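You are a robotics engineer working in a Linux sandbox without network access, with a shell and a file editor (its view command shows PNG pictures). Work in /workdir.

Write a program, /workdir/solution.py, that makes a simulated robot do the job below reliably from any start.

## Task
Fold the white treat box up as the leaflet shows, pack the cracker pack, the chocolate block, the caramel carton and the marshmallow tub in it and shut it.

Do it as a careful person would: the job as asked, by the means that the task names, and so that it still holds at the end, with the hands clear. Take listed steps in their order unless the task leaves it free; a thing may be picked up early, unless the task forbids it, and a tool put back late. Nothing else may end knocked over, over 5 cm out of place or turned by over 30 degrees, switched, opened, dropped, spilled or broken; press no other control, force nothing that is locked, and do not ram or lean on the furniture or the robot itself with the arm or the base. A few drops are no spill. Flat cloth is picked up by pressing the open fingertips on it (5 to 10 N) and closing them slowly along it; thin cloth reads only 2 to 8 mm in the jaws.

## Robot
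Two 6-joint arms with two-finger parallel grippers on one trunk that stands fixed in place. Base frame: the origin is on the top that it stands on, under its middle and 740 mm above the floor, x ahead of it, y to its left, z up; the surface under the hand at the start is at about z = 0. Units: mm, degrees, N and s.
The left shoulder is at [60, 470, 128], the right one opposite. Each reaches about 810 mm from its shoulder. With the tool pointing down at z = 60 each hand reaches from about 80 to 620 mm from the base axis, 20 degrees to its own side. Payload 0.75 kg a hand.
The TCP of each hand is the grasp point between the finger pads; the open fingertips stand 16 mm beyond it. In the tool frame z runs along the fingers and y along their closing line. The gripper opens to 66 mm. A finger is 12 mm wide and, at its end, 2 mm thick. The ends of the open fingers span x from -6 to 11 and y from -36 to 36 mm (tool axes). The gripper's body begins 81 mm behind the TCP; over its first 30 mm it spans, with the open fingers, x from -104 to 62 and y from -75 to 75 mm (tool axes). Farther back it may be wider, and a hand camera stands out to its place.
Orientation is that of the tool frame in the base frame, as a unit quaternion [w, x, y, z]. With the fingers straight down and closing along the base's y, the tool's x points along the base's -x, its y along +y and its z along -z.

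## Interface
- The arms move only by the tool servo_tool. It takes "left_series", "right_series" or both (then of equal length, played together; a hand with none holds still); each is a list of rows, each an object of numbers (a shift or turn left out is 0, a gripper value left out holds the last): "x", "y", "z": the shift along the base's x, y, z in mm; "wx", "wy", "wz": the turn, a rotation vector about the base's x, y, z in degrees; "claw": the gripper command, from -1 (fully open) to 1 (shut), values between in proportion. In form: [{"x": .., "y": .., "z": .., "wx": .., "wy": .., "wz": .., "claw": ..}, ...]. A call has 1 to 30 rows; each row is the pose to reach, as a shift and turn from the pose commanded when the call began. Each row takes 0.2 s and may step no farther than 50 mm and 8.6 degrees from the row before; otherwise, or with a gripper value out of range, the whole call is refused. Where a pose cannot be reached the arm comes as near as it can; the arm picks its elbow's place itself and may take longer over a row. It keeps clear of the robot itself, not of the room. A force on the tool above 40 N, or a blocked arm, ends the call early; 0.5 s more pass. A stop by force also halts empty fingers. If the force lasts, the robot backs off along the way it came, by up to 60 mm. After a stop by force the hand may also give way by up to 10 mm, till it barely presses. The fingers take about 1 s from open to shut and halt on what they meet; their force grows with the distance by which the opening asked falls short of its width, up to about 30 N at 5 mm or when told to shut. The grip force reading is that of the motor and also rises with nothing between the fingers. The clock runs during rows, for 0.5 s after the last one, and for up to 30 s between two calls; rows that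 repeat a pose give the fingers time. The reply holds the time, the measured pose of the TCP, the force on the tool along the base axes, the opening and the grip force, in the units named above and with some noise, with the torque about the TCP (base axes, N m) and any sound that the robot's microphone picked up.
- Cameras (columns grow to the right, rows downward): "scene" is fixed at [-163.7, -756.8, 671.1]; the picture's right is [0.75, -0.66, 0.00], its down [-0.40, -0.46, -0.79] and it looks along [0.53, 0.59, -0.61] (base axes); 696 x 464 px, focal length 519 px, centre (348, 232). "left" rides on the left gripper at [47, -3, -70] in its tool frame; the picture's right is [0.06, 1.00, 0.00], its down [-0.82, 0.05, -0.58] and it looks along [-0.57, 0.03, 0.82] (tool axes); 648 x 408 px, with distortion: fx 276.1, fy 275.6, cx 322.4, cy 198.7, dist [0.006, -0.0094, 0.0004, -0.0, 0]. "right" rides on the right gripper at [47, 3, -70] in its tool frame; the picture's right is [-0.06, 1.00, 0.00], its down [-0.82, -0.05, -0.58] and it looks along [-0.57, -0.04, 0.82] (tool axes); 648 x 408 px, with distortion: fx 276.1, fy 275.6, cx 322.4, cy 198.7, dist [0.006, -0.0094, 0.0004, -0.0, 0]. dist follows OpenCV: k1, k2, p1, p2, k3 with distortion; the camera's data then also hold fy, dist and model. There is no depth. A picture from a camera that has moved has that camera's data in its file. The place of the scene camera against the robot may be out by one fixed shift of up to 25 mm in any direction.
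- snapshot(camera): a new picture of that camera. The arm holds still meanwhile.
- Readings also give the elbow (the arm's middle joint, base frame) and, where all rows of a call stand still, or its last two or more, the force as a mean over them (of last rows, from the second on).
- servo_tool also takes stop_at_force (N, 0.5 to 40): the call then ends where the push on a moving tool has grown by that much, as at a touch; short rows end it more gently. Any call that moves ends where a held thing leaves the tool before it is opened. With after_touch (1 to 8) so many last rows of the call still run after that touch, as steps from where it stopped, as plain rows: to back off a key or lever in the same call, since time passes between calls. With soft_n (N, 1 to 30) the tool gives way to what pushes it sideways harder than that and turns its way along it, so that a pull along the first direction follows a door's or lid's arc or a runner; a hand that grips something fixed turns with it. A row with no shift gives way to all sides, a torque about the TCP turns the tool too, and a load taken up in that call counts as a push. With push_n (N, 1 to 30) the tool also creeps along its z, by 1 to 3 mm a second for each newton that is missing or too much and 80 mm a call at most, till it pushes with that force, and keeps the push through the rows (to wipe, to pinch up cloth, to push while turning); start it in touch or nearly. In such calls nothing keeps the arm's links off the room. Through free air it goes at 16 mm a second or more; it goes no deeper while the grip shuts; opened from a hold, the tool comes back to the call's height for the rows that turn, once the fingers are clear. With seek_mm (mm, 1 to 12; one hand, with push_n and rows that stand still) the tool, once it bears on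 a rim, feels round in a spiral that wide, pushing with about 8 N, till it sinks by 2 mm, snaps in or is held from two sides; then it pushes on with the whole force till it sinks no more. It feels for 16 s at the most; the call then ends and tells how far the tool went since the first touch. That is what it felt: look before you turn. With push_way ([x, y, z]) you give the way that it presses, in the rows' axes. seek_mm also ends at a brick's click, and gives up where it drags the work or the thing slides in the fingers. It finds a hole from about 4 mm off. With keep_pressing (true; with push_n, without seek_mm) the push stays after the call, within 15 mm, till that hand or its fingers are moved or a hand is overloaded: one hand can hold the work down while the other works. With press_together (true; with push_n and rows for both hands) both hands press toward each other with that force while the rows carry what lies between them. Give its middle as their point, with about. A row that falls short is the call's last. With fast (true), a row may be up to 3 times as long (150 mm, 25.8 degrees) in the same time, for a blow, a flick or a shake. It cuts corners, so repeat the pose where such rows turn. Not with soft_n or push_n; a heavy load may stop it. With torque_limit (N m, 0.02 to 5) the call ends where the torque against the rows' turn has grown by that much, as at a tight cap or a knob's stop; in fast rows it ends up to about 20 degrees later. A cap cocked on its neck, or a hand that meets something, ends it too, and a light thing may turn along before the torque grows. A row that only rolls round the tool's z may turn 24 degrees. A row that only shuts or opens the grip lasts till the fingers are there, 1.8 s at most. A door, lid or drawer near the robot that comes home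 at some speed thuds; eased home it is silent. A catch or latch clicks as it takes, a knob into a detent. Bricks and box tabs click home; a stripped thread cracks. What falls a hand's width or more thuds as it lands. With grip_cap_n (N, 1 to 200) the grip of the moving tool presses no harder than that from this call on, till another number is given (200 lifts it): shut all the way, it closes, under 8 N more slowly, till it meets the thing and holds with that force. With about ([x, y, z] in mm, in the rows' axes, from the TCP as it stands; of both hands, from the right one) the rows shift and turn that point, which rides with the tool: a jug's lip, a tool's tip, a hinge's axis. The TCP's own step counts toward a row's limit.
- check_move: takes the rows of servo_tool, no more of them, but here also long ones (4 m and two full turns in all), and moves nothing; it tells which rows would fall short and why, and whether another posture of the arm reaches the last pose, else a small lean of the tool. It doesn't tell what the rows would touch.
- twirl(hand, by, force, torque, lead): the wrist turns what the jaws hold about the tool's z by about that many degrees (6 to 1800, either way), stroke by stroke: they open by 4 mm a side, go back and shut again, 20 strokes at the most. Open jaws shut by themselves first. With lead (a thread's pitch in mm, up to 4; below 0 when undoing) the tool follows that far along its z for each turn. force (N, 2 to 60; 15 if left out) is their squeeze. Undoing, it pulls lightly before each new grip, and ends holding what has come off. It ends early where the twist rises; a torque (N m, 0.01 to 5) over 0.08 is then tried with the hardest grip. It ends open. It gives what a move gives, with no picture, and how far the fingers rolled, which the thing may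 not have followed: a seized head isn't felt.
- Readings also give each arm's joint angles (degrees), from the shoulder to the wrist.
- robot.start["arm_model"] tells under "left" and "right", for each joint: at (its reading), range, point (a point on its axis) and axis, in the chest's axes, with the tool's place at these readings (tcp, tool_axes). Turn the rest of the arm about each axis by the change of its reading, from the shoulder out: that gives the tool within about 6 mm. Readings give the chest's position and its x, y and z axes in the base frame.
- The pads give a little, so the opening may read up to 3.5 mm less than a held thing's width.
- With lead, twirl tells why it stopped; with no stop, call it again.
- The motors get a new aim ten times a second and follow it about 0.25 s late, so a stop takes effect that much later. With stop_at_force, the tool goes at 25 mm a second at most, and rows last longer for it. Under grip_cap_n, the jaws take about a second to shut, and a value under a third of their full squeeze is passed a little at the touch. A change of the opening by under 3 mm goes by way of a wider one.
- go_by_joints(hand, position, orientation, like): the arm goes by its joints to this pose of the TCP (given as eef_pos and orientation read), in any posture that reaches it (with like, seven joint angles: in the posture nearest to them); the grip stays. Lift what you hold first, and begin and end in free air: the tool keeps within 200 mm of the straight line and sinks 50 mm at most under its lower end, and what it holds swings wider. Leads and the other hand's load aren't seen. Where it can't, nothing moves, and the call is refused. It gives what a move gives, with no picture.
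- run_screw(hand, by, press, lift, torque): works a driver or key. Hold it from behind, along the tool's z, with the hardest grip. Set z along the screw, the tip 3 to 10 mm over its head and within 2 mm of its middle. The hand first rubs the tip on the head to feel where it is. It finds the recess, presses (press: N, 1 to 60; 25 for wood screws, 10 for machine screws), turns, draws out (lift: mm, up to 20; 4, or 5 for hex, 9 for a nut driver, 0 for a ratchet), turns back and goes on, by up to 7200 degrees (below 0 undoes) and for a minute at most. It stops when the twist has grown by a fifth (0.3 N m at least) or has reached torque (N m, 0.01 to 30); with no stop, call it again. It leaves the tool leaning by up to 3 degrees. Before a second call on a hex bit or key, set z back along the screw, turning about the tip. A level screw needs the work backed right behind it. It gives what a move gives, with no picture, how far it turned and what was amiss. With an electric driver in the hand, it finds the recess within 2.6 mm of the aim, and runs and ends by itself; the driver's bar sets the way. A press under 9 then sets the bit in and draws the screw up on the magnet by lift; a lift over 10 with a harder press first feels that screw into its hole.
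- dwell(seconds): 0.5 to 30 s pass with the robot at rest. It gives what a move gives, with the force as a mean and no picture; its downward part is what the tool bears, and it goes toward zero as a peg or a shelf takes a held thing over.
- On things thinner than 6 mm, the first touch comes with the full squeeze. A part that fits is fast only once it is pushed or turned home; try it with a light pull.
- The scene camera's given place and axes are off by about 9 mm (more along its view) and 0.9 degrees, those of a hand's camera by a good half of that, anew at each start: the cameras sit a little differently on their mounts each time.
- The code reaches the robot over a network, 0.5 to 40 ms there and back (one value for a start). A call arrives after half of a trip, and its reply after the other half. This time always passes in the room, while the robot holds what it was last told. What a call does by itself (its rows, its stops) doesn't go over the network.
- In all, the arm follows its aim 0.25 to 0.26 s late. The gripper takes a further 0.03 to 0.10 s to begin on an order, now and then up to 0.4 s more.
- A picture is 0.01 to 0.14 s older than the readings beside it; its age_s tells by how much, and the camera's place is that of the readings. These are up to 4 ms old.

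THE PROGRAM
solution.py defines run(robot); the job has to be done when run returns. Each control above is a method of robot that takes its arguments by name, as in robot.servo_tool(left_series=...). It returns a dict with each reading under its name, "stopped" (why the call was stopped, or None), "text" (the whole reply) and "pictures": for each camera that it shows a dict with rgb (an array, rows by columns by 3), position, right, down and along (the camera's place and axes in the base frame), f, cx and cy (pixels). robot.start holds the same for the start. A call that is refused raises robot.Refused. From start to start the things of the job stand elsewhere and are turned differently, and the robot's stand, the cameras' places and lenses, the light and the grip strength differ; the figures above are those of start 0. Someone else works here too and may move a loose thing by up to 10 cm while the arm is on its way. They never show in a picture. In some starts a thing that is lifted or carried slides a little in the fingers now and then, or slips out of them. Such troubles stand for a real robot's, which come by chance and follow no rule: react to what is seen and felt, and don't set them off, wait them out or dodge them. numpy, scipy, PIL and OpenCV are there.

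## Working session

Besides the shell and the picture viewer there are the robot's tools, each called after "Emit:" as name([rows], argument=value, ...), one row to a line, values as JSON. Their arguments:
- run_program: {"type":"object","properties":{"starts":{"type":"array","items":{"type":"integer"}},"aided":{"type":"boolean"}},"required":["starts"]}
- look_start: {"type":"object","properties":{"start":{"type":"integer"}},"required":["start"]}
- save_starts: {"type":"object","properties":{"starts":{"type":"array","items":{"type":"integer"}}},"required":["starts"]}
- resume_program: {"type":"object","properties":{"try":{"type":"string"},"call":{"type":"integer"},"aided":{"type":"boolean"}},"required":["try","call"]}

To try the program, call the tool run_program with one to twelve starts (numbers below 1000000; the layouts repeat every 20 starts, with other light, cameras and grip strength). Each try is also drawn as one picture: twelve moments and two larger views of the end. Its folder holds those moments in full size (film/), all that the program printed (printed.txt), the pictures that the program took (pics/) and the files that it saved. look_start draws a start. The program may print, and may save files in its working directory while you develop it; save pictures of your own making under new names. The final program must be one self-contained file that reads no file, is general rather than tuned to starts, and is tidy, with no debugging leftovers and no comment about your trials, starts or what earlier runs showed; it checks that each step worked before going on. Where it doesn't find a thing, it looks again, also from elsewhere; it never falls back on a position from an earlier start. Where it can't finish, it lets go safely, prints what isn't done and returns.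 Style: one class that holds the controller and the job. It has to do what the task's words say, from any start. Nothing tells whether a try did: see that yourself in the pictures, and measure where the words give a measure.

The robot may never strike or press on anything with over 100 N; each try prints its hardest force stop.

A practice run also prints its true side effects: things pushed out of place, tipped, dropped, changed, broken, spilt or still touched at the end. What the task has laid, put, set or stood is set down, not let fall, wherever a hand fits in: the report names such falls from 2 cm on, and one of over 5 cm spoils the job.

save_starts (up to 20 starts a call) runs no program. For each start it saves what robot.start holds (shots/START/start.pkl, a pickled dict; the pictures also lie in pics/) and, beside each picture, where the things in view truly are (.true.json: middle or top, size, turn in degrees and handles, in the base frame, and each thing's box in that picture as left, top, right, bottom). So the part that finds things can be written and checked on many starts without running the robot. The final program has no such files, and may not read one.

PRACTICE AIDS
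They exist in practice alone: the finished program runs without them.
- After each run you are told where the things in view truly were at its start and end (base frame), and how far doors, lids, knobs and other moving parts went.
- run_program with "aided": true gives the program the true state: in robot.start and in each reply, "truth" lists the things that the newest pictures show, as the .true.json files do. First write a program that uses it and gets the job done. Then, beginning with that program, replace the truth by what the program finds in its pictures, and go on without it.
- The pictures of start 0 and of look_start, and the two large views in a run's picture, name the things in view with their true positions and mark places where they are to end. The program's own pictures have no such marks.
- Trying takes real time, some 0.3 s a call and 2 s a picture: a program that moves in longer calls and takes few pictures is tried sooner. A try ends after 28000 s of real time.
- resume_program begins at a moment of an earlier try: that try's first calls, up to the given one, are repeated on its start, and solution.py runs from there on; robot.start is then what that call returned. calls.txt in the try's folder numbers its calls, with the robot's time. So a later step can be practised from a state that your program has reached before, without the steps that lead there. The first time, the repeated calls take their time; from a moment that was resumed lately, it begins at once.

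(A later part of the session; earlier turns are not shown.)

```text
truly, at the start (base frame, mm): white treat box middle [300.0, -170.0, 2.0], turned 145.0 degrees; cracker pack middle [188.0, 26.0, 15.0], turned -46.0 degrees; white treat box inside top [299.0, -171.0, 3.0], turned 145.0 degrees; chocolate block middle [356.0, 96.0, 10.0], turned -133.0 degrees; caramel carton middle [194.0, 218.0, 15.0], turned 3.0 degrees; marshmallow tub middle [499.0, 60.0, 18.0], turned -171.0 degrees; white treat box right side middle [206.0, -103.0, 2.0], turned to 0.0 degrees (shut 90.0, open 0.0); white treat box front wall middle [370.0, -71.0, 2.0], turned to -0.0 degrees (shut 90.0, open 0.0); white treat box right front ear middle [277.0, -3.0, 2.0], turned to -0.0 degrees (shut 90.0, open 0.0); white treat box wall top middle [386.0, -49.0, 2.0], turned to -0.0 degrees (shut 90.0, open 0.0); white treat box inner wall middle [401.0, -27.0, 2.0], turned to 0.0 degrees (shut 90.0, open 0.0); white treat box back wall middle [231.0, -268.0, 2.0], turned to -0.0 degrees (shut 90.0, open 0.0); white treat box left side middle [395.0, -236.0, 2.0], turned to 0.0 degrees (shut 90.0, open 0.0); white treat box left front ear middle [465.0, -136.0, 2.0], turned to -0.0 degrees (shut 90.0, open 0.0); white treat box left back ear middle [325.0, -334.0, 2.0], turned to 0.0 degrees (shut 90.0, open 0.0); white treat box lid middle [164.0, -363.0, 2.0], turned to 0.0 degrees (shut 90.0, open 0.0)
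truly, at the end (base frame, mm): white treat box middle [298.0, 86.0, 2.0], turned -179.0 degrees; palm crown middle [230.0, 390.0, 13.0], turned -90.0 degrees; white treat box wall top middle [297.0, 179.0, 50.0], turned to 82.9 degrees (shut 90.0, open 0.0); coconut collar middle [350.0, 390.0, 15.0], turned -90.0 degrees; white treat box front wall middle [297.0, 183.0, 26.0], turned to 89.4 degrees (shut 90.0, open 0.0); white treat box inner wall middle [297.0, 175.0, 27.0], turned to 96.1 degrees (shut 90.0, open 0.0); white treat box lid flap middle [297.0, 172.0, 23.0], turned to 87.2 degrees (shut 90.0, open 0.0); medium trunk ring middle [290.0, 495.0, 8.0], turned -90.0 degrees; small trunk ring middle [210.0, 495.0, 8.0], turned -90.0 degrees; large trunk ring middle [375.0, 495.0, 8.0], turned -90.0 degrees; top shoot middle [460.0, 427.0, 29.0], turned -90.0 degrees; white treat box lid middle [298.0, 80.0, 46.0], turned to 92.9 degrees (shut 90.0, open 0.0); small coconut middle [460.0, 479.0, 21.0], turned -90.0 degrees; white treat box right side middle [207.0, 84.0, 26.0], turned to 89.6 degrees (shut 90.0, open 0.0); white treat box right lid wing middle [211.0, 81.0, 27.0], turned to 89.8 degrees (shut 90.0, open 0.0); medium trunk ring middle [290.0, 580.0, 8.0], turned -90.0 degrees
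truly, parts that move: white treat box right side turns from 90 (shut) to 0 (open) degrees: 0 at the start, 0 to 152.4 on the way, 89.6 at the end; white treat box front wall turns from 90 (shut) to 0 (open) degrees: -0 at the start, -0.3 to 90 on the way, 89.4 at the end; white treat box right front ear turns from 90 (shut) to 0 (open) degrees: -0 at the start, -44.3 to 172 on the way, 89.6 at the end; white treat box wall top turns from 90 (shut) to 0 (open) degrees: -0 at the start, -0.4 to 87.1 on the way, 82.9 at the end; white treat box inner wall turns from 90 (shut) to 0 (open) degrees: 0 at the start, -0.1 to 109.2 on the way, 96.1 at the end; white treat box back wall turns from 90 (shut) to 0 (open) degrees: -0 at the start, -1.1 to 90.5 on the way, 89.2 at the end; white treat box left side turns from 90 (shut) to 0 (open) degrees: 0 at the start, 0 to 151.9 on the way, 89.5 at the end; white treat box left front ear turns from 90 (shut) to 0 (open) degrees: -0 at the start, -47 to 172 on the way, 89.6 at the end

start 435: the program ran to its end; ended at 2423 s after 1234 calls; force stops 0; side effects: none; picture: runs/079_start435/film.png
truly, at the start (base frame, mm): white treat box middle [232.0, -231.0, 2.0], turned 179.0 degrees; cracker pack middle [308.0, 24.0, 15.0], turned 85.0 degrees; white treat box inside top [232.0, -233.0, 3.0], turned 179.0 degrees; chocolate block middle [168.0, 202.0, 10.0], turned 101.0 degrees; caramel carton middle [430.0, 247.0, 15.0], turned -117.0 degrees; marshmallow tub middle [356.0, 130.0, 18.0], turned 36.0 degrees; white treat box left side middle [347.0, -233.0, 2.0], turned to 0.0 degrees (shut 90.0, open 0.0); box leaflet middle [583.0, -272.0, 133.0], turned -91.0 degrees; white treat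 box left front ear middle [350.0, -111.0, 2.0], turned to -0.0 degrees (shut 90.0, open 0.0); white treat box left back ear middle [345.0, -354.0, 2.0], turned to 0.0 degrees (shut 90.0, open 0.0); white treat box inner wall middle [235.0, -56.0, 2.0], turned to 0.0 degrees (shut 90.0, open 0.0); white treat box front wall middle [234.0, -110.0, 2.0], turned to -0.0 degrees (shut 90.0, open 0.0); white treat box back wall middle [229.0, -352.0, 2.0], turned to -0.0 degrees (shut 90.0, open 0.0); white treat box wall top middle [235.0, -83.0, 2.0], turned to -0.0 degrees (shut 90.0, open 0.0); coconut collar middle [350.0, 340.0, 15.0], turned -90.0 degrees; white treat box left lid wing middle [333.0, -473.0, 2.0], turned to 0.0 degrees (shut 90.0, open 0.0)
truly, at the end (base frame, mm): white treat box inside top [294.0, 81.0, 3.0], turned -180.0 degrees; palm crown middle [230.0, 340.0, 13.0], turned -90.0 degrees; white treat box wall top middle [294.0, 176.0, 50.0], turned to 87.6 degrees (shut 90.0, open 0.0); coconut collar middle [350.0, 340.0, 15.0], turned -90.0 degrees; small trunk ring middle [210.0, 445.0, 8.0], turned -90.0 degrees; medium trunk ring middle [290.0, 445.0, 8.0], turned -90.0 degrees; white treat box front wall middle [294.0, 179.0, 26.0], turned to 89.4 degrees (shut 90.0, open 0.0); white treat box inner wall middle [294.0, 172.0, 26.0], turned to 91.5 degrees (shut 90.0, open 0.0); white treat box lid flap middle [294.0, 168.0, 23.0], turned to 86.0 degrees (shut 90.0, open 0.0); large trunk ring middle [375.0, 445.0, 8.0], turned -90.0 degrees; top shoot middle [460.0, 377.0, 29.0], turned -90.0 degrees; small trunk ring middle [210.0, 530.0, 8.0], turned -90.0 degrees; medium trunk ring middle [290.0, 530.0, 8.0], turned -90.0 degrees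; small coconut middle [460.0, 429.0, 21.0], turned -90.0 degrees; white treat box lid middle [294.0, 76.0, 46.0], turned to 93.9 degrees (shut 90.0, open 0.0); white treat box right side middle [203.0, 82.0, 26.0], turned to 89.5 degrees (shut 90.0, open 0.0)
truly, parts that move: white treat box left side turns from 90 (shut) to 0 (open) degrees: 0 at the start, 0 to 149.7 on the way, 89.5 at the end; white treat box left front ear turns from 90 (shut) to 0 (open) degrees: -0 at the start, -29.8 to 172 on the way, 89.6 at the end; white treat box left back ear turns from 90 (shut) to 0 (open) degrees: 0 at the start, -30 to 172 on the way, 90.5 at the end; white treat box inner wall turns from 90 (shut) to 0 (open) degrees: 0 at the start, 0 to 109.8 on the way, 91.5 at the end; white treat box front wall turns from 90 (shut) to 0 (open) degrees: -0 at the start, -0.2 to 90 on the way, 89.4 at the end; white treat box back wall turns from 90 (shut) to 0 (open) degrees: -0 at the start, -0.3 to 90.5 on the way, 88.2 at the end; white treat box wall top turns from 90 (shut) to 0 (open) degrees: -0 at the start, -2.3 to 89.4 on the way, 87.6 at the end; white treat box left lid wing turns from 90 (shut) to 0 (open) degrees: 0 at the start, 0 to 172 on the way, 92.4 at the end

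start 436: the program ran to its end; ended at 2582 s after 1288 calls; force stops 0; side effects: none; picture: runs/079_start436/film.png
truly, at the start (base frame, mm): white treat box middle [215.0, -195.0, 2.0], turned 151.0 degrees; cracker pack middle [108.0, 135.0, 15.0], turned 0.0 degrees; white treat box inside top [214.0, -197.0, 3.0], turned 151.0 degrees; chocolate block middle [365.0, 54.0, 10.0], turned -85.0 degrees; caramel carton middle [306.0, 185.0, 15.0], turned -73.0 degrees; marshmallow tub middle [407.0, 207.0, 18.0], turned -146.0 degrees; white treat box left front ear middle [375.0, -144.0, 2.0], turned to -0.0 degrees (shut 90.0, open 0.0); white treat box front wall middle [274.0, -89.0, 2.0], turned to -0.0 degrees (shut 90.0, open 0.0); white treat box left side middle [316.0, -251.0, 2.0], turned to 0.0 degrees (shut 90.0, open 0.0); white treat box wall top middle [287.0, -65.0, 2.0], turned to -0.0 degrees (shut 90.0, open 0.0); white treat box inner wall middle [300.0, -42.0, 2.0], turned to 0.0 degrees (shut 90.0, open 0.0); box leaflet middle [537.0, -152.0, 133.0], turned -89.0 degrees; white treat box right front ear middle [173.0, -32.0, 2.0], turned to -0.0 degrees (shut 90.0, open 0.0); white treat box left back ear middle [258.0, -356.0, 2.0], turned to 0.0 degrees (shut 90.0, open 0.0); white treat box right side middle [114.0, -139.0, 2.0], turned to 0.0 degrees (shut 90.0, open 0.0); white treat box back wall middle [156.0, -301.0, 2.0], turned to -0.0 degrees (shut 90.0, open 0.0)
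truly, at the end (base frame, mm): white treat box inside top [294.0, 90.0, 3.0], turned -177.0 degrees; white treat box wall top middle [289.0, 185.0, 50.0], turned to 83.5 degrees (shut 90.0, open 0.0); coconut collar middle [300.0, 390.0, 15.0], turned -90.0 degrees; palm crown middle [180.0, 390.0, 13.0], turned -90.0 degrees; white treat box front wall middle [289.0, 188.0, 26.0], turned to 89.4 degrees (shut 90.0, open 0.0); white treat box inner wall middle [289.0, 181.0, 27.0], turned to 95.6 degrees (shut 90.0, open 0.0); white treat box lid flap middle [290.0, 177.0, 23.0], turned to 86.0 degrees (shut 90.0, open 0.0); top shoot middle [410.0, 427.0, 29.0], turned -90.0 degrees; medium trunk ring middle [240.0, 495.0, 8.0], turned -90.0 degrees; large trunk ring middle [325.0, 495.0, 8.0], turned -90.0 degrees; small trunk ring middle [160.0, 495.0, 8.0], turned -90.0 degrees; small coconut middle [410.0, 479.0, 21.0], turned -90.0 degrees; white treat box lid middle [294.0, 85.0, 46.0], turned to 93.9 degrees (shut 90.0, open 0.0); white treat box right side middle [202.0, 87.0, 26.0], turned to 89.5 degrees (shut 90.0, open 0.0); white treat box right lid wing middle [207.0, 83.0, 27.0], turned to 89.6 degrees (shut 90.0, open 0.0); coconut holder middle [410.0, 505.0, 7.0], turned -90.0 degrees
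truly, parts that move: white treat box left front ear turns from 90 (shut) to 0 (open) degrees: -0 at the start, -31.6 to 168.3 on the way, 89.6 at the end; white treat box front wall turns from 90 (shut) to 0 (open) degrees: -0 at the start, -0.2 to 89.9 on the way, 89.4 at the end; white treat box left side turns from 90 (shut) to 0 (open) degrees: 0 at the start, 0 to 149.8 on the way, 89.5 at the end; white treat box wall top turns from 90 (shut) to 0 (open) degrees: -0 at the start, -2.3 to 88.8 on the way, 83.5 at the end; white treat box inner wall turns from 90 (shut) to 0 (open) degrees: 0 at the start, 0 to 108.8 on the way, 95.6 at the end; white treat box right front ear turns from 90 (shut) to 0 (open) degrees: -0 at the start, -29.7 to 172 on the way, 89.6 at the end; white treat box left back ear turns from 90 (shut) to 0 (open) degrees: 0 at the start, -31.8 to 172 on the way, 90.6 at the end; white treat box right side turns from 90 (shut) to 0 (open) degrees: 0 at the start, 0 to 149.5 on the way, 89.5 at the end

start 439: the program ran to its end; ended at 2439 s after 1249 calls; force stops 1, the hardest at 40 N; side effects: none; picture: runs/079_start439/film.png
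truly, at the start (base frame, mm): white treat box middle [228.0, -153.0, 2.0], turned 150.0 degrees; cracker pack middle [142.0, 115.0, 15.0], turned -90.0 degrees; white treat box inside top [227.0, -155.0, 3.0], turned 150.0 degrees; chocolate block middle [312.0, 176.0, 10.0], turned 168.0 degrees; caramel carton middle [506.0, 138.0, 15.0], turned 88.0 degrees; marshmallow tub middle [371.0, 49.0, 18.0], turned 84.0 degrees; white treat box left side middle [328.0, -211.0, 2.0], turned to 0.0 degrees (shut 90.0, open 0.0); white treat box left front ear middle [389.0, -105.0, 2.0], turned to -0.0 degrees (shut 90.0, open 0.0); white treat box inner wall middle [315.0, -2.0, 2.0], turned to 0.0 degrees (shut 90.0, open 0.0); box leaflet middle [578.0, -139.0, 133.0], turned -91.0 degrees; white treat box wall top middle [302.0, -25.0, 2.0], turned to -0.0 degrees (shut 90.0, open 0.0); white treat box left back ear middle [267.0, -315.0, 2.0], turned to 0.0 degrees (shut 90.0, open 0.0); white treat box front wall middle [288.0, -49.0, 2.0], turned to -0.0 degrees (shut 90.0, open 0.0); white treat box right front ear middle [189.0, 11.0, 2.0], turned to -0.0 degrees (shut 90.0, open 0.0); white treat box back wall middle [167.0, -258.0, 2.0], turned to -0.0 degrees (shut 90.0, open 0.0); white treat box right side middle [127.0, -95.0, 2.0], turned to 0.0 degrees (shut 90.0, open 0.0)
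truly, at the end (base frame, mm): white treat box inside top [288.0, 100.0, 3.0], turned -179.0 degrees; white treat box wall top middle [286.0, 195.0, 50.0], turned to 85.7 degrees (shut 90.0, open 0.0); white treat box front wall middle [286.0, 198.0, 26.0], turned to 89.4 degrees (shut 90.0, open 0.0); palm crown middle [230.0, 440.0, 13.0], turned -90.0 degrees; white treat box inner wall middle [286.0, 191.0, 26.0], turned to 93.5 degrees (shut 90.0, open 0.0); white treat box lid flap middle [286.0, 186.0, 23.0], turned to 85.2 degrees (shut 90.0, open 0.0); coconut collar middle [350.0, 440.0, 15.0], turned -90.0 degrees; white treat box lid middle [288.0, 94.0, 46.0], turned to 94.5 degrees (shut 90.0, open 0.0); small trunk ring middle [210.0, 545.0, 8.0], turned -90.0 degrees; white treat box right side middle [196.0, 99.0, 26.0], turned to 89.6 degrees (shut 90.0, open 0.0); medium trunk ring middle [290.0, 545.0, 8.0], turned -90.0 degrees; white treat box right lid wing middle [201.0, 95.0, 27.0], turned to 89.8 degrees (shut 90.0, open 0.0); top shoot middle [460.0, 477.0, 29.0], turned -90.0 degrees; white treat box left lid wing middle [373.0, 99.0, 27.0], turned to 95.1 degrees (shut 90.0, open 0.0); white treat box left side middle [380.0, 103.0, 26.0], turned to 89.6 degrees (shut 90.0, open 0.0); large trunk ring middle [375.0, 545.0, 8.0], turned -90.0 degrees
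truly, parts that move: white treat box left side turns from 90 (shut) to 0 (open) degrees: 0 at the start, 0 to 149.7 on the way, 89.6 at the end; white treat box left front ear turns from 90 (shut) to 0 (open) degrees: -0 at the start, -31 to 168.8 on the way, 89.6 at the end; white treat box inner wall turns from 90 (shut) to 0 (open) degrees: 0 at the start, -0.1 to 109.1 on the way, 93.5 at the end; white treat box wall top turns from 90 (shut) to 0 (open) degrees: -0 at the start, -1.4 to 89.3 on the way, 85.7 at the end; white treat box left back ear turns from 90 (shut) to 0 (open) degrees: 0 at the start, -31.2 to 172 on the way, 89.6 at the end; white treat box front wall turns from 90 (shut) to 0 (open) degrees: -0 at the start, -0.2 to 89.9 on the way, 89.4 at the end; white treat box right front ear turns from 90 (shut) to 0 (open) degrees: -0 at the start, -58.1 to 172 on the way, 89.6 at the end; white treat box back wall turns from 90 (shut) to 0 (open) degrees: -0 at the start, -0.3 to 90.6 on the way, 87.5 at the end
Starting the step anew: stopped in row 7 (left hand): the force on the tool passed its limit at 40 N (the readings are from after the stop); the commanded pose is now the measured one
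```

```bash
cd /workdir; cp solution.py solution_079.py; cd src; cat > endpics.py <<'E'
from load import *
ims=[]
for d in sorted(glob.glob(f'/workdir/runs/{sys.argv[1]}*')):
    files=sorted(glob.glob(d+'/pics/*.png'),key=lambda f:int(os.path.basename(f).split('_')[0]))
    for k in (-7,-1):
        im=cv2.resize(cv2.imread(files[k])[...,::-1],(260,164),interpolation=cv2.INTER_AREA); cv2.putText(im,d[-3:],(4,16),0,.55,(255,255,0),2); ims.append(im)
mont(ims,6)
E
python endpics.py 079
```

```text
(no output)
```

View /workdir/tmp/a.png

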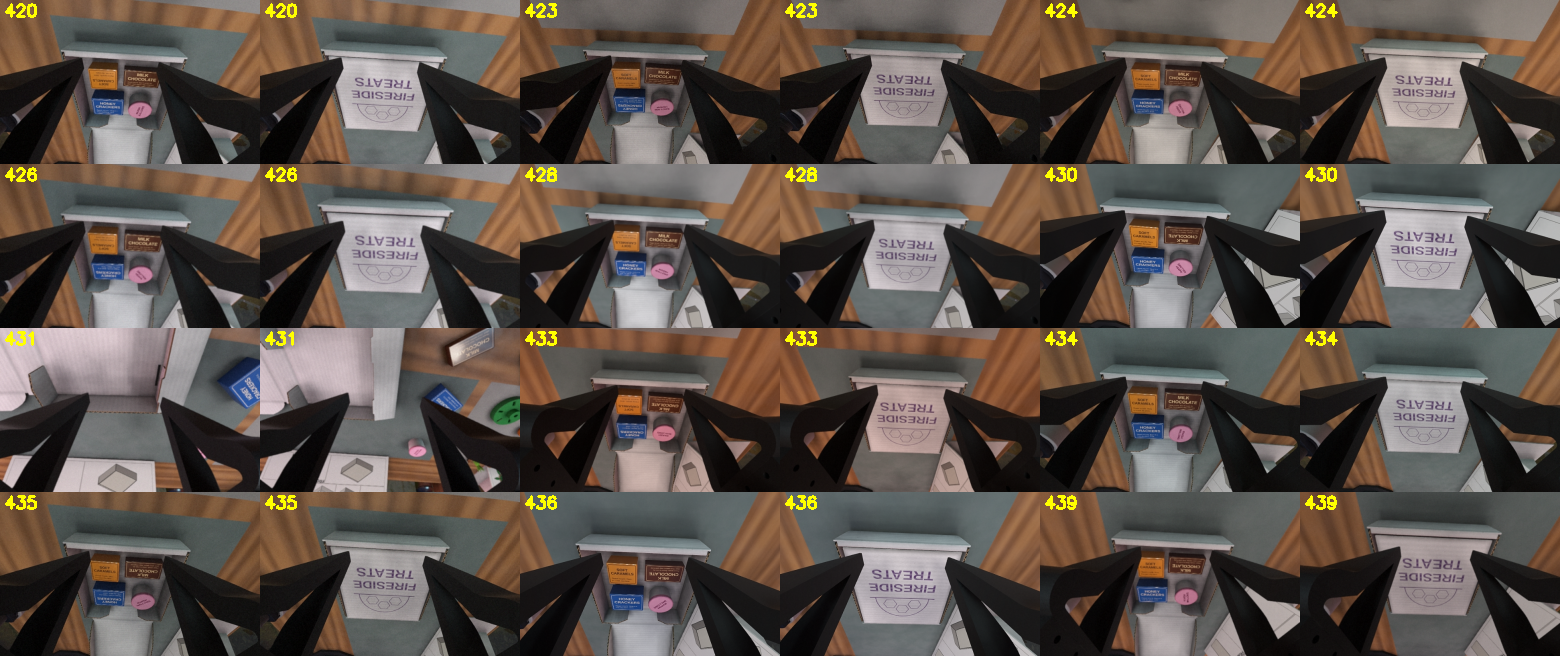

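```bash
cd /workdir; cmp solution.py solution_079.py && echo same; wc -l solution.py src/*.py; ls; ls tries 2>/dev/null | tail -30
```

```text
same
  1468 solution.py
   141 src/a_head.py
   212 src/b_arm.py
   315 src/c_see.py
    12 src/cases.py
   317 src/d_treats.py
   105 src/dbg.py
    40 src/dry.py
    42 src/dryfix.py
    81 src/e_track.py
     4 src/ed.py
    21 src/eg.py
    14 src/em.py
     7 src/endpics.py
    14 src/ev.py
    36 src/evc.py
    25 src/evc2.py
    22 src/evg.py
    16 src/evt.py
   398 src/f_fold.py
     8 src/fw.py
     8 src/lifts.py
    21 src/load.py
    15 src/mkdata.py
    17 src/mktreat.py
     9 src/ov.py
    14 src/pa.py
    16 src/pl.py
    24 src/pl2.py
    25 src/pl3.py
    15 src/replay.py
     8 src/sc.py
    11 src/show.py
    10 src/sl.py
     4 src/st.py
     1 src/state.py
     9 src/sum.py
    17 src/t1.py
     3 src/t2.py
    13 src/t3.py
     8 src/t3b.py
     6 src/t4.py
    13 src/tl.py
    13 src/tt.py
     8 src/v1.py
     8 src/vt.py
     5 src/x1.py
     1 src/x2.py
    27 src/x3.py
    19 src/x4.py
     3 src/x5.py
    12 src/x6.py
     6 src/x7.py
     1 src/x8.py
     2 src/x9.py
     4 src/z_run.py
  3674 total
data
dev
pics
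runs
shots
solution.py
solution_079.py
src
src_058
src_066
src_072
src_075
src_076
src_079
src_oldorder
start0
tmp
```

```bash
cd /workdir/src; cat f_fold.py
```

```text
    # ------------------------------------------------------------------ folding

    def hold(self, hand, x, y, tool, force, z=CARD, opening=OPEN):
        """Holds the card down with both fingertips."""
        z += 6 * abs(tool[2, 0])
        self.travel(hand, *self.at(x, y, z + 25, tool, opening)[:3])
        self.approach(hand, self.at(x, y, z + 12))
        self.move(hand, self.at(x, y, z), self.at(x, y, z, force=-force * UP), step=6)

    def slide(self, place, slack):
        """Slides the card toward a place if it lies farther off than slack; True if it had to."""
        start, change = self.box, wrap(place - self.box, vec(9999, 9999, 360))
        if norm(change * (1, 1, 3)) < slack:
            return False
        spots = {RIGHT: -165, LEFT: 15} if self.angles["far side"] > 5 else {RIGHT: -35, LEFT: 170}
        tools, ways = {LEFT: rot(x=-18) @ ACROSS[LEFT], RIGHT: rot(x=15) @ ACROSS[RIGHT]}, {}
        if start[1] < -220 or not self.reachable(LEFT, *self.at(0, spots[LEFT], 140, tools[LEFT])[:2]):
            spots, change = {RIGHT: 150}, change * (1, .75, .3)
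        for hand, y in spots.items():
            self.hold(hand, 0, y, tools[hand], 7)
            tip = self.goal[hand][0]
            way = placed(start + change, (0, y, tip[2])) - tip
            ways[hand] = [(tip, None, None, 4.5 * way / max(norm(way), 12) - 7 * UP),
                          (tip + way, rot(z=start[2] + change[2]) @ tools[hand])]
        try:
            self.move_both(ways, step=4, turn=2, settle=2)
        finally:
            gone, whole = np.sum([(norm(self.pose(hand)[0] - a[0]), norm(b[0] - a[0]))
                                  for hand, (a, b) in ways.items()], 0)
            self.box = start + change * min(1, gone / whole)
        self.let_go()
        return True

    def stroke(self, hand, tool, crease, out, length, start, end, force=PRESS):
        """Bends a narrow panel from angle start toward end. One fingertip holds the card down
        inside the crease; the other takes the panel by its edge as the hand rocks up and shuts."""
        crease, out = vec(*crease, CARD), vec(*out, 0)

        def at(tilt, span, inset, press=0., opening=OPEN, z=0., pull=0.):
            turn = rot(*(tilt * np.cross(out, UP)))
            return self.at(*(crease - inset * out + turn @ out * span / 2 + z * UP), turn @ tool,
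                           opening, -press * UP - pull * out)

        edge, flat = self.chord(start, length, 0)[0], start < 6
        if flat:
            inset, tilt = 71 - length, -2.2
            self.approach(hand, *(at(-4, OPEN, inset - 10, z=z) for z in (65, 25, 10)))
            self.move(hand, *(at(tilt - 2, OPEN, inset + deeper, press, z=1.6)
                              for deeper, press in ((-10, 0), (-10, 3), (3, 3), (0, PRESS))), step=3.5)
            self.move(hand, at(tilt - 1.2, OPEN, inset, PRESS), at(tilt, OPEN, inset, PRESS, 58),
                      jaw=1.5, settle=0, grip_cap_n=12)
        else:
            inset, tilt = min(length + 8, OPEN - 1 - edge), -1.5
            self.approach(hand, *(at(tilt, OPEN, inset - 6, z=z) for z in (60, 10)))
            self.move(hand, at(tilt, OPEN, inset, z=5), at(tilt, OPEN, inset),
                      at(tilt, OPEN, inset, PRESS), step=4)
            self.move(hand, at(tilt, inset + edge, inset, PRESS, inset + edge - 5, pull=PULL), jaw=3,
                      settle=2, grip_cap_n=10.5 if start < 45 else 14)
        span = self.opening(hand)
        foot = span + 1 - edge if start < 45 else inset
        middle = (self.pose(hand)[0] - placed(self.box, crease)) @ rot(z=self.box[2])
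        inset = span / 2 - middle @ out if flat else inset
        path, way_back = self.rocking(length, foot, tilt, start, end), [at(0, OPEN, inset, PRESS / 2)]
        effort = min(self.attempt // 2, 3) + 2 if flat else 0
        for leg in np.array_split(path, len(path) // 6 + 1):
            self.move(hand, *(at(a, span, inset, np.interp(angle, (132, 148), (PRESS, force)) + 1.2 * effort,
                                 span - np.interp(angle - a, (70, 110), (8, 3)) - effort,
                                 pull=np.interp(angle - a, (50, 80), (PULL + 2.2 * effort, 0)))
                              for angle, a, span in leg[::-1 - flat][::-1]), settle=0, slippery=True,
                      **{"grip_cap_n": 12.5 + 2 * effort} if flat else {})
            way_back += [at(a, span, inset, PRESS / 2, min(OPEN, span + 3)) for _, a, span in leg[::3]]
            if self.opening(hand) > leg[-1, 2] + 7 or flat and self.reading[hand + "_finger_force"] < 2:
                break
        self.move(hand, *way_back[::-1], slippery=True, grip_cap_n=200)
        self.move(hand, at(0, OPEN, inset, z=3), at(0, OPEN, inset - 8, z=15), at(0, OPEN, 20, z=65),
                  step=15)

    @staticmethod
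    def chord(angle, radius, foot):
        """From the inner fingertip to a point on the outside of a panel, as (outward, up)."""
        return vec(foot + radius * cos(angle) + CARD / 2 * sin(angle),
                   radius * sin(angle) - CARD / 2 * (1 + cos(angle)))

    def rocking(self, length, foot, tilt, start, end):
        """The hand's tilt and span for each angle of a panel whose edge rests on the outer pad."""
        seat, path = self.chord(start, length, foot) @ (-sin(tilt), cos(tilt)), []
        end = max(end if foot > length - 5 else min(end, 132), start + 6)
        for angle in np.arange(end, start + 2, -4)[::-1]:
            edge, flank = (self.chord(angle, r, foot) for r in (length, max(foot - 16, 29)))
            tilt = atan2(edge[1], edge[0]) - np.degrees(np.arcsin(min(seat / norm(edge), .8)))
            if path and angle > 90:
                tilt = max(tilt, path[-1][1] + 5)
            if path and tilt > MOST_TILT and angle < MOST_TILT + 42:
                break
            tilt = min(tilt, MOST_TILT, atan2(flank[1], flank[0]) if angle > 90 else 90)
            if angle - tilt < 90:
                span = edge @ (cos(tilt), sin(tilt))
            elif tilt == MOST_TILT:
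                span = (foot * sin(angle) + CARD / 2 * (1 + cos(angle))) / sin(angle - tilt)
            else:
                span = norm(flank)
            path.append((angle, tilt, min(span, OPEN + 2)))

    def fold(self, name, tool, place, enough, end, force=PRESS):
        """Overbends a side, a wing or the flap till it stays up by itself."""
        _, crease, out, outline = PANELS[name]
        self.locate(RIGHT, *crease, tool, name)
        if self.angles[name] > enough - max(0, self.attempt - 9) / 2:
            return True
        if not self.slide(place, 22):
            self.stroke(RIGHT, tool, crease, out, max(np.subtract(outline, crease) @ out),
                        self.angles[name], end, force)
        return False

    def turn_ear(self, hand, name):
        """Sweeps an ear round and pinches it against the inside of its side wall."""
        crease = vec(*PANELS[name][1], 0)
        sx, sy, _ = np.sign(crease)

        def at(angle, gap=0, z=15, opening=None):
            turn = rot(-sy * np.interp(angle, (0, 60, 110, 170), (10, 20, 20, 10)),
                       sx * np.interp(angle, (20, 100), (26, 0)))
            gap += np.interp(angle, (0, 45, 90, 135, 175), (3.5, 7, 8, 6, 2.5))
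            radius = np.interp(angle, (0, 90, 150), (44, 36, 38))
            finger = crease + (sx, sy, 1) * (rot(z=angle) @ vec(gap, radius, z))
            span = max(4, np.interp(angle, (100, 140), (104, 93)) - sx * finger[0])
            return self.at(*(finger + turn[:, 0] * sx * span / 2), turn @ ACROSS[hand], opening or span)

        clear = max(22, 16 - .75 * self.angles[name])
        self.travel(hand, *at(0, clear + 13, 90)[:3], over=90)
        self.move(hand, at(0, clear), step=25)
        self.move(hand, *(at(angle) for angle in range(0, 171, 10)), at(172, opening=8), step=9,
                  settle=3, slippery=True)
        self.move(hand, at(150, opening=36), at(130), at(105), at(105, z=80), slippery=True)

    def fold_ear(self, name, place):
        sx, sy = np.sign(PANELS[name][1])
        hand = LEFT if sy > 0 else RIGHT
        self.locate(hand, sx * 50, sy * 120, ACROSS[hand], name)
        if self.angles[name] > 65:
            return True
        if not self.slide(place, 20):
            self.hold(OTHER[hand], -15 * sx, -8 - 32 * sy,
                      rot(x=22 * sy) @ rot(z=25 * sx * sy) @ ACROSS[OTHER[hand]], 11)
            self.turn_ear(hand, name)
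            self.let_go()
        return False

    def crease_inner_wall(self):
        self.locate(LEFT, -20, 150, DOWN, "wall top", height=85)
        angle = self.angles["inner wall"] + self.angles["wall top"]
        if angle < 13 and not self.slide(BODY_PLACE, 25):
            self.stroke(LEFT, DOWN, (0, 144.4), (0, 1), 52.9, angle, 58)
        return angle >= 13

    def under_front(self, finger, tilt=-38, opening=OPEN, force=NO_FORCE):
        """Waypoint with the outer fingertip of the leaning hand at a point."""
        return self.at(*(finger - ray(tilt) * opening / 2), rot(x=tilt) @ DOWN, opening, force)

    def behind_front(self, wall, reach, push=0., tilt=-38, opening=OPEN):
        """Waypoint with the outer fingertip behind the front wall, reach mm beyond its top."""
        return self.under_front(FRONT + WALL * ray(wall) + reach * ray(wall + 10), tilt, opening,
                                push * ray(wall + 100))

    def raise_front(self):
        """Runs a fingertip in under the inner wall and swings the front wall up."""
        self.approach(LEFT, *(self.under_front(vec(0, y, z)) for y, z in ((220, 10), (208, 10))))
        self.move(LEFT, *(self.under_front(vec(0, y, 6)) for y in (203, 190)),
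                  *(self.behind_front(wall, 36, 3) for wall in range(4, 85, 5)), step=9, settle=0)
        self.move(LEFT, self.behind_front(55, 36), step=15, settle=0)

    def crease_wall_top(self):
        """Clamps the inner wall and the narrow wall top flat, and rocks them over as one."""
        self.move(LEFT, self.behind_front(30, 36), self.behind_front(20, -5), step=15)
        self.move(LEFT, self.behind_front(47, -7, opening=0), step=9, settle=3)
        self.move(LEFT, *(self.behind_front(47 - 26 * f, 3 * f - 7, -min(8, 25 * f), 56 * f - 38, 0)
                          for f in (.25, .5, .75, 1)), step=5, turn=4, slippery=True)
        self.move(LEFT, self.behind_front(35, -4, 0, 0, 0), self.behind_front(25, 10, 0, 0, 45),
                  slippery=True)

    def roll_front(self):
        """Stands the front wall up with one finger and rolls the inner wall over the ears with the
        other. The wall stays short of upright, where it would wedge between the sides."""
        def astride(bend):
            wall, tilt, outer, push, press = (np.interp(bend, (50, 80, 110, 145), values) for values in (
                (86, 86, 89, 91), (-48, -31, -15, 0), (103, 103, 102, 98), (0, 0, 10, 0), (3, 12, 3, 6)))
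            inner = FRONT + WALL * ray(wall) + max(28, .36 * bend - 15.6) * ray(91 + bend)
            span = (outer - inner[1]) / cos(tilt)
            return self.under_front(inner + span * ray(tilt), tilt, span,
                                    push * ray(181 + bend) - press * UP)

        self.move(LEFT, self.behind_front(20, 15), self.behind_front(12, -3),
                  *(self.behind_front(wall, -7, wall / 25, np.interp(wall, (50, 80), (-38, -48)))
                    for wall in range(18, 85, 6)), step=12, slippery=True)
        for bends in np.arange(50, 156, 6).reshape(-1, 3):
            self.move(LEFT, *map(astride, bends), settle=0, slippery=True)
            if self.pose(LEFT)[0][2] > max(40, self.goal[LEFT][0][2] + 7):
                raise InterruptedError("the inner wall does not pass over the ears")

    def pinch_front(self):
        """Pinches the foot of the inner wall home, rocking so that its tabs ride over the floor,
        and strokes it down so that they catch in their slots."""
        rocking = (86, 8, 29, 0, (0, 0, -2)), (90, 10, 0, 0, (0, 3, 2)), (93, 9, 0, -9, (0, 6, 5))
        for y, z, opening, tilt, force in rocking * 4:
            self.move(LEFT, self.at(0, y, z, rot(x=tilt) @ DOWN, opening, force), step=4, jaw=5,
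                      settle=4, slippery=True)
            if self.opening(LEFT) < 11:
                self.move(LEFT, self.at(0, 94, 4, DOWN, 0, (0, 3, -18)), self.at(0, 94, 4, DOWN, 20),
                          step=2, jaw=5, slippery=True, grip_cap_n=13)
                break

    def lock_front(self):
        self.locate(LEFT, -20, 105, DOWN, "front wall", "wall top", height=110)
        wall, bend = self.angles["front wall"], self.angles["inner wall"] + self.angles["wall top"]
        if wall > 80 and (bend > 100 or "click" in self.heard):
            upright = [name for name, angle in self.angles.items() if angle > 60]
            self.angles.update(dict.fromkeys(upright + ["wall top", "inner wall"], 89.))
            return True
        if self.slide(BODY_PLACE, 25):
            return False
        self.travel(LEFT, *self.under_front(vec(0, 225, 100))[:2])
        self.hold(RIGHT, 0, -35, rot(x=35) @ ACROSS[RIGHT], 20, opening=20)
        if bend < 45:
            if wall < 28:
                self.raise_front()
            self.crease_wall_top()
        self.roll_front()
        self.pinch_front()
        self.let_go()
        return False

    def press_tabs(self):
        """Presses on the front wall's top till its tabs have clicked into their slots."""
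        self.locate(LEFT, 0, 110, ACROSS[LEFT], height=110)
        if self.attempt:
            self.travel(LEFT, *self.at(0, 91, 70, DOWN, 36)[:3])
            self.approach(LEFT, self.at(0, 90, 25))
            self.pinch_front()
            self.let_go()
        self.hold(LEFT, 0, 88, ACROSS[LEFT], 18 + 2 * self.attempt, WALL + CARD)
        self.let_go()
        return self.heard.count("click") > 1 - self.attempt // 3

    # ------------------------------------------------------------------ the lid

    def behind_lid(self, wall, lid, radius, push=0., gap=0., tilt=35):
        """Waypoint with a fingertip on the outside of the lid, for angles of back wall and lid."""
        finger = BACK + WALL * ray(180 - wall) + rot(x=-wall - lid) @ vec(0, -radius, -3.5 - gap)
        span = np.interp(wall + lid, (20, 60, 90, 120), (4, 50, 50, 4))
        return self.at(*(finger - ray(tilt) * span / 2), rot(x=tilt) @ DOWN, span,
                       push * ray(90 - wall - lid))

    def swing_back_wall(self, angles, push):
        self.move(RIGHT, *(self.behind_lid(a, 0, np.interp(a, (50, 85), (170, 120)), push)
                           for a in angles))

    def reach_under_lid(self):
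        self.travel(RIGHT, *self.at(0, -370, 15, rot(x=35) @ DOWN, 4)[:3], over=210)
        self.move(RIGHT, self.at(0, -315, 15))

    def raise_back(self):
        """Lifts the lid by a wing, gets a finger under it and creases the back wall upright."""
        def at(angle, opening, height=24, pull=0):
            turn = rot(x=-angle)
            return self.at(*(BACK + turn @ vec(-86.5, -120, height)), rot(x=-.38 * angle) @ ACROSS[RIGHT],
                           opening, turn @ vec(0, -pull, pull))

        self.locate(LEFT, 0, 70, ACROSS[LEFT], "back wall", height=100)
        if self.angles["back wall"] > 17:
            return True
        if self.angles["back wall"] > 8 or not self.slide(LID_PLACE, 25):
            self.hold(LEFT, 0, 35, rot(x=-15) @ ACROSS[LEFT], 12)
            if self.angles["back wall"] <= 8:
                self.travel(RIGHT, *at(0, 40, 60)[:3])
                self.approach(RIGHT, at(0, 40))
                self.move(RIGHT, at(0, 0), settle=3)
                self.move(RIGHT, *(at(angle, 0, pull=3) for angle in range(5, 56, 5)))
                self.move(RIGHT, *(at(angle, 0) for angle in range(50, 24, -5)))
                self.move(RIGHT, at(25, 40), at(25, 40, 80))
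            self.reach_under_lid()
            self.swing_back_wall(range(10, 91, 5), 1.5)
            self.swing_back_wall(range(85, 14, -5), 0)
            self.move(RIGHT, self.at(0, -380, 60))
            self.let_go()
        return False

    def astride(self, turn, bend, push=0., press=0., gap=0., span=None, tilt=None):
        """Waypoint with one fingertip on the lid and one on its flap."""
        hinge, down, outward = BACK + WALL * UP, ray(90 - turn), ray(270 - turn - bend)
        on_lid = hinge + 150 * ray(180 - turn) - (2.5 + gap) * down
        on_flap = (hinge + LID * ray(180 - turn) + 27 * ray(180 - turn - bend) + CARD / 2 * outward
                   - gap * down)
        span = span or norm(on_flap - on_lid)
        tilt = atan2(*(on_flap - on_lid)[:0:-1]) if tilt is None else tilt
        return self.at(*(on_lid + ray(tilt) * span / 2), rot(x=tilt) @ DOWN, span,
                       press * down - push * outward)

    def shut(self):
        """Swings the lid over, bends its flap in behind the front wall and presses it home."""
        self.locate(LEFT, 0, 110, ACROSS[LEFT], "back wall", "lid", height=120)
        if self.angles["back wall"] + self.angles["lid"] > 177:
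            return True
        self.travel(LEFT, *self.at(0, 125, 50, rot(x=-45) @ ACROSS[LEFT])[:2])
        self.move(LEFT, self.at(0, 105, 42), step=10)
        self.reach_under_lid()
        self.swing_back_wall(range(10, 91, 5), 1.5)
        self.move(RIGHT, *(self.behind_lid(89, lid, np.interp(lid, (5, 45), (120, 90)), 2.5, 0,
                                           np.interp(lid, (30, 60), (35, 45))) for lid in range(5, 66, 5)))
        self.move(LEFT, self.at(0, 135, 55), self.at(0, 200, 130))
        self.angles.update({"back wall": 90., "lid": 62., "far wing": 90., "near wing": 90., "flap": 60.})
        self.watch(LEFT, -10, 135, DOWN, height=160)
        self.angles["flap"] = 88.
        self.travel(LEFT, *self.at(0, 160, 150, rot(x=-10) @ DOWN)[:2])
        self.approach(LEFT, self.astride(155, 55, gap=20, span=OPEN, tilt=-5))
        self.move(LEFT, self.astride(155, 55, press=1, span=OPEN, tilt=0), self.astride(157, 60, press=2),
                  step=6)
        self.move(RIGHT, self.behind_lid(90, 63, 80, gap=20, tilt=45),
                  self.at(0, -125, 100, rot(x=30) @ ACROSS[RIGHT], OPEN), self.at(0, -120, 35),
                  self.at(0, -104, 35))
        for bend, push in (75, 3.7), (90, 6.3), (105, 9):
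            self.move_both({LEFT: [self.astride(160, bend, push, 2)],
                            RIGHT: [self.at(0, -104, 35, force=(0, push * sin(bend - 20), 0))]},
                           step=2, turn=3, jaw=3, slippery=True)
        self.move(LEFT, *(self.astride(turn, 105, 8, 2) for turn in (163, 167, 171)), step=5, slippery=True)
        self.move_both({LEFT: [self.astride(turn, 90, press=press, span=60, tilt=tilt)
                               for turn, press, tilt in ((173.5, 4, -10), (177, 4, 5), (181, 8, 8))],
                        RIGHT: [self.at(0, -108, 35, force=NO_FORCE)]},
                       step=4, turn=4, settle=3, slippery=True)
        self.move_both({LEFT: [self.astride(180, 90, gap=100, span=60, tilt=0)],
                        RIGHT: [self.at(0, -220, 60)]})
        return False

    # ------------------------------------------------------------------ the job

    def find_blank(self):
        for hand in HANDS:
            self.stand_by(hand)
            self.approach(hand, (self.goal[hand][0] - 15 * UP,))
        self.box = self.spot_blank(self.survey(RIGHT))
        return self.calibrate(9, 8)

    def centre_blank(self):
        self.locate(RIGHT, 0, 40, ACROSS[RIGHT])
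        return not self.slide(BODY_PLACE, 20) and self.calibrate(7, 3)

    def steps(self):
        """Each step looks at how things stand: it returns True if it is done, or else works on."""
        yield "finding the flat card", 3, self.find_blank
        yield "finding the treats", 3, self.find_treats
        yield "setting the treats aside", 24, self.clear_work_space
        yield "sliding the card to the middle", 12, self.centre_blank
        for flank in FLANK:
            yield (f"raising the {flank} side", 25, self.fold, flank + " side", ACROSS[RIGHT],
                   BODY_PLACE + ASIDE[flank], 83, 156, 27)
        for ear in "far front ear", "near front ear", "near back ear", "far back ear":
            yield f"turning the {ear} in", 8, self.fold_ear, ear, BODY_PLACE + ASIDE[ear.split()[0]]
        yield "creasing the inner wall", 10, self.crease_inner_wall
        yield "rolling the front wall over the ears", 12, self.lock_front
        yield "pressing the tabs home", 5, self.press_tabs
        yield "making room for the lid", 8, self.clear_work_space
        for flank in FLANK:
            yield (f"checking the {flank} back ear", 8, self.fold_ear, flank + " back ear",
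                   LID_PLACE + 3 * ASIDE["far"])
        for flank in FLANK:
            yield (f"creasing the {flank} wing", 25, self.fold, flank + " wing", ACROSS[RIGHT],
                   LID_PLACE + ASIDE[flank], 88, 176)
        yield "creasing the flap", 25, self.fold, "flap", DOWN, LID_PLACE + ASIDE["near"], 58, 110
        yield "raising the back wall", 6, self.raise_back
        yield "packing the treats", 24, self.pack_treats
        yield "shutting the lid", 5, self.shut

    def run(self):
        steps = list(self.steps())
        for done, (_, attempts, step, *arguments) in enumerate(steps):
            if not self.persist(attempts, step, *arguments):
                print("Not done:", ", ".join(title for title, *_ in steps[done:]))
                break
        for hand in HANDS:
            with suppress(InterruptedError, self.robot.Refused):
                self.let_go()
                self.stand_by(hand)

    def persist(self, attempts, step, *arguments):
        for self.attempt in range(attempts):
            try:
                if step(*arguments):
                    return True
            except (InterruptedError, ValueError, self.robot.Refused) as trouble:
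                self.recover(trouble)
        return False

    def recover(self, trouble):
        print("Starting the step anew:", trouble)
        for _ in range(3):
            with suppress(InterruptedError, self.robot.Refused):
                return self.let_go()
```

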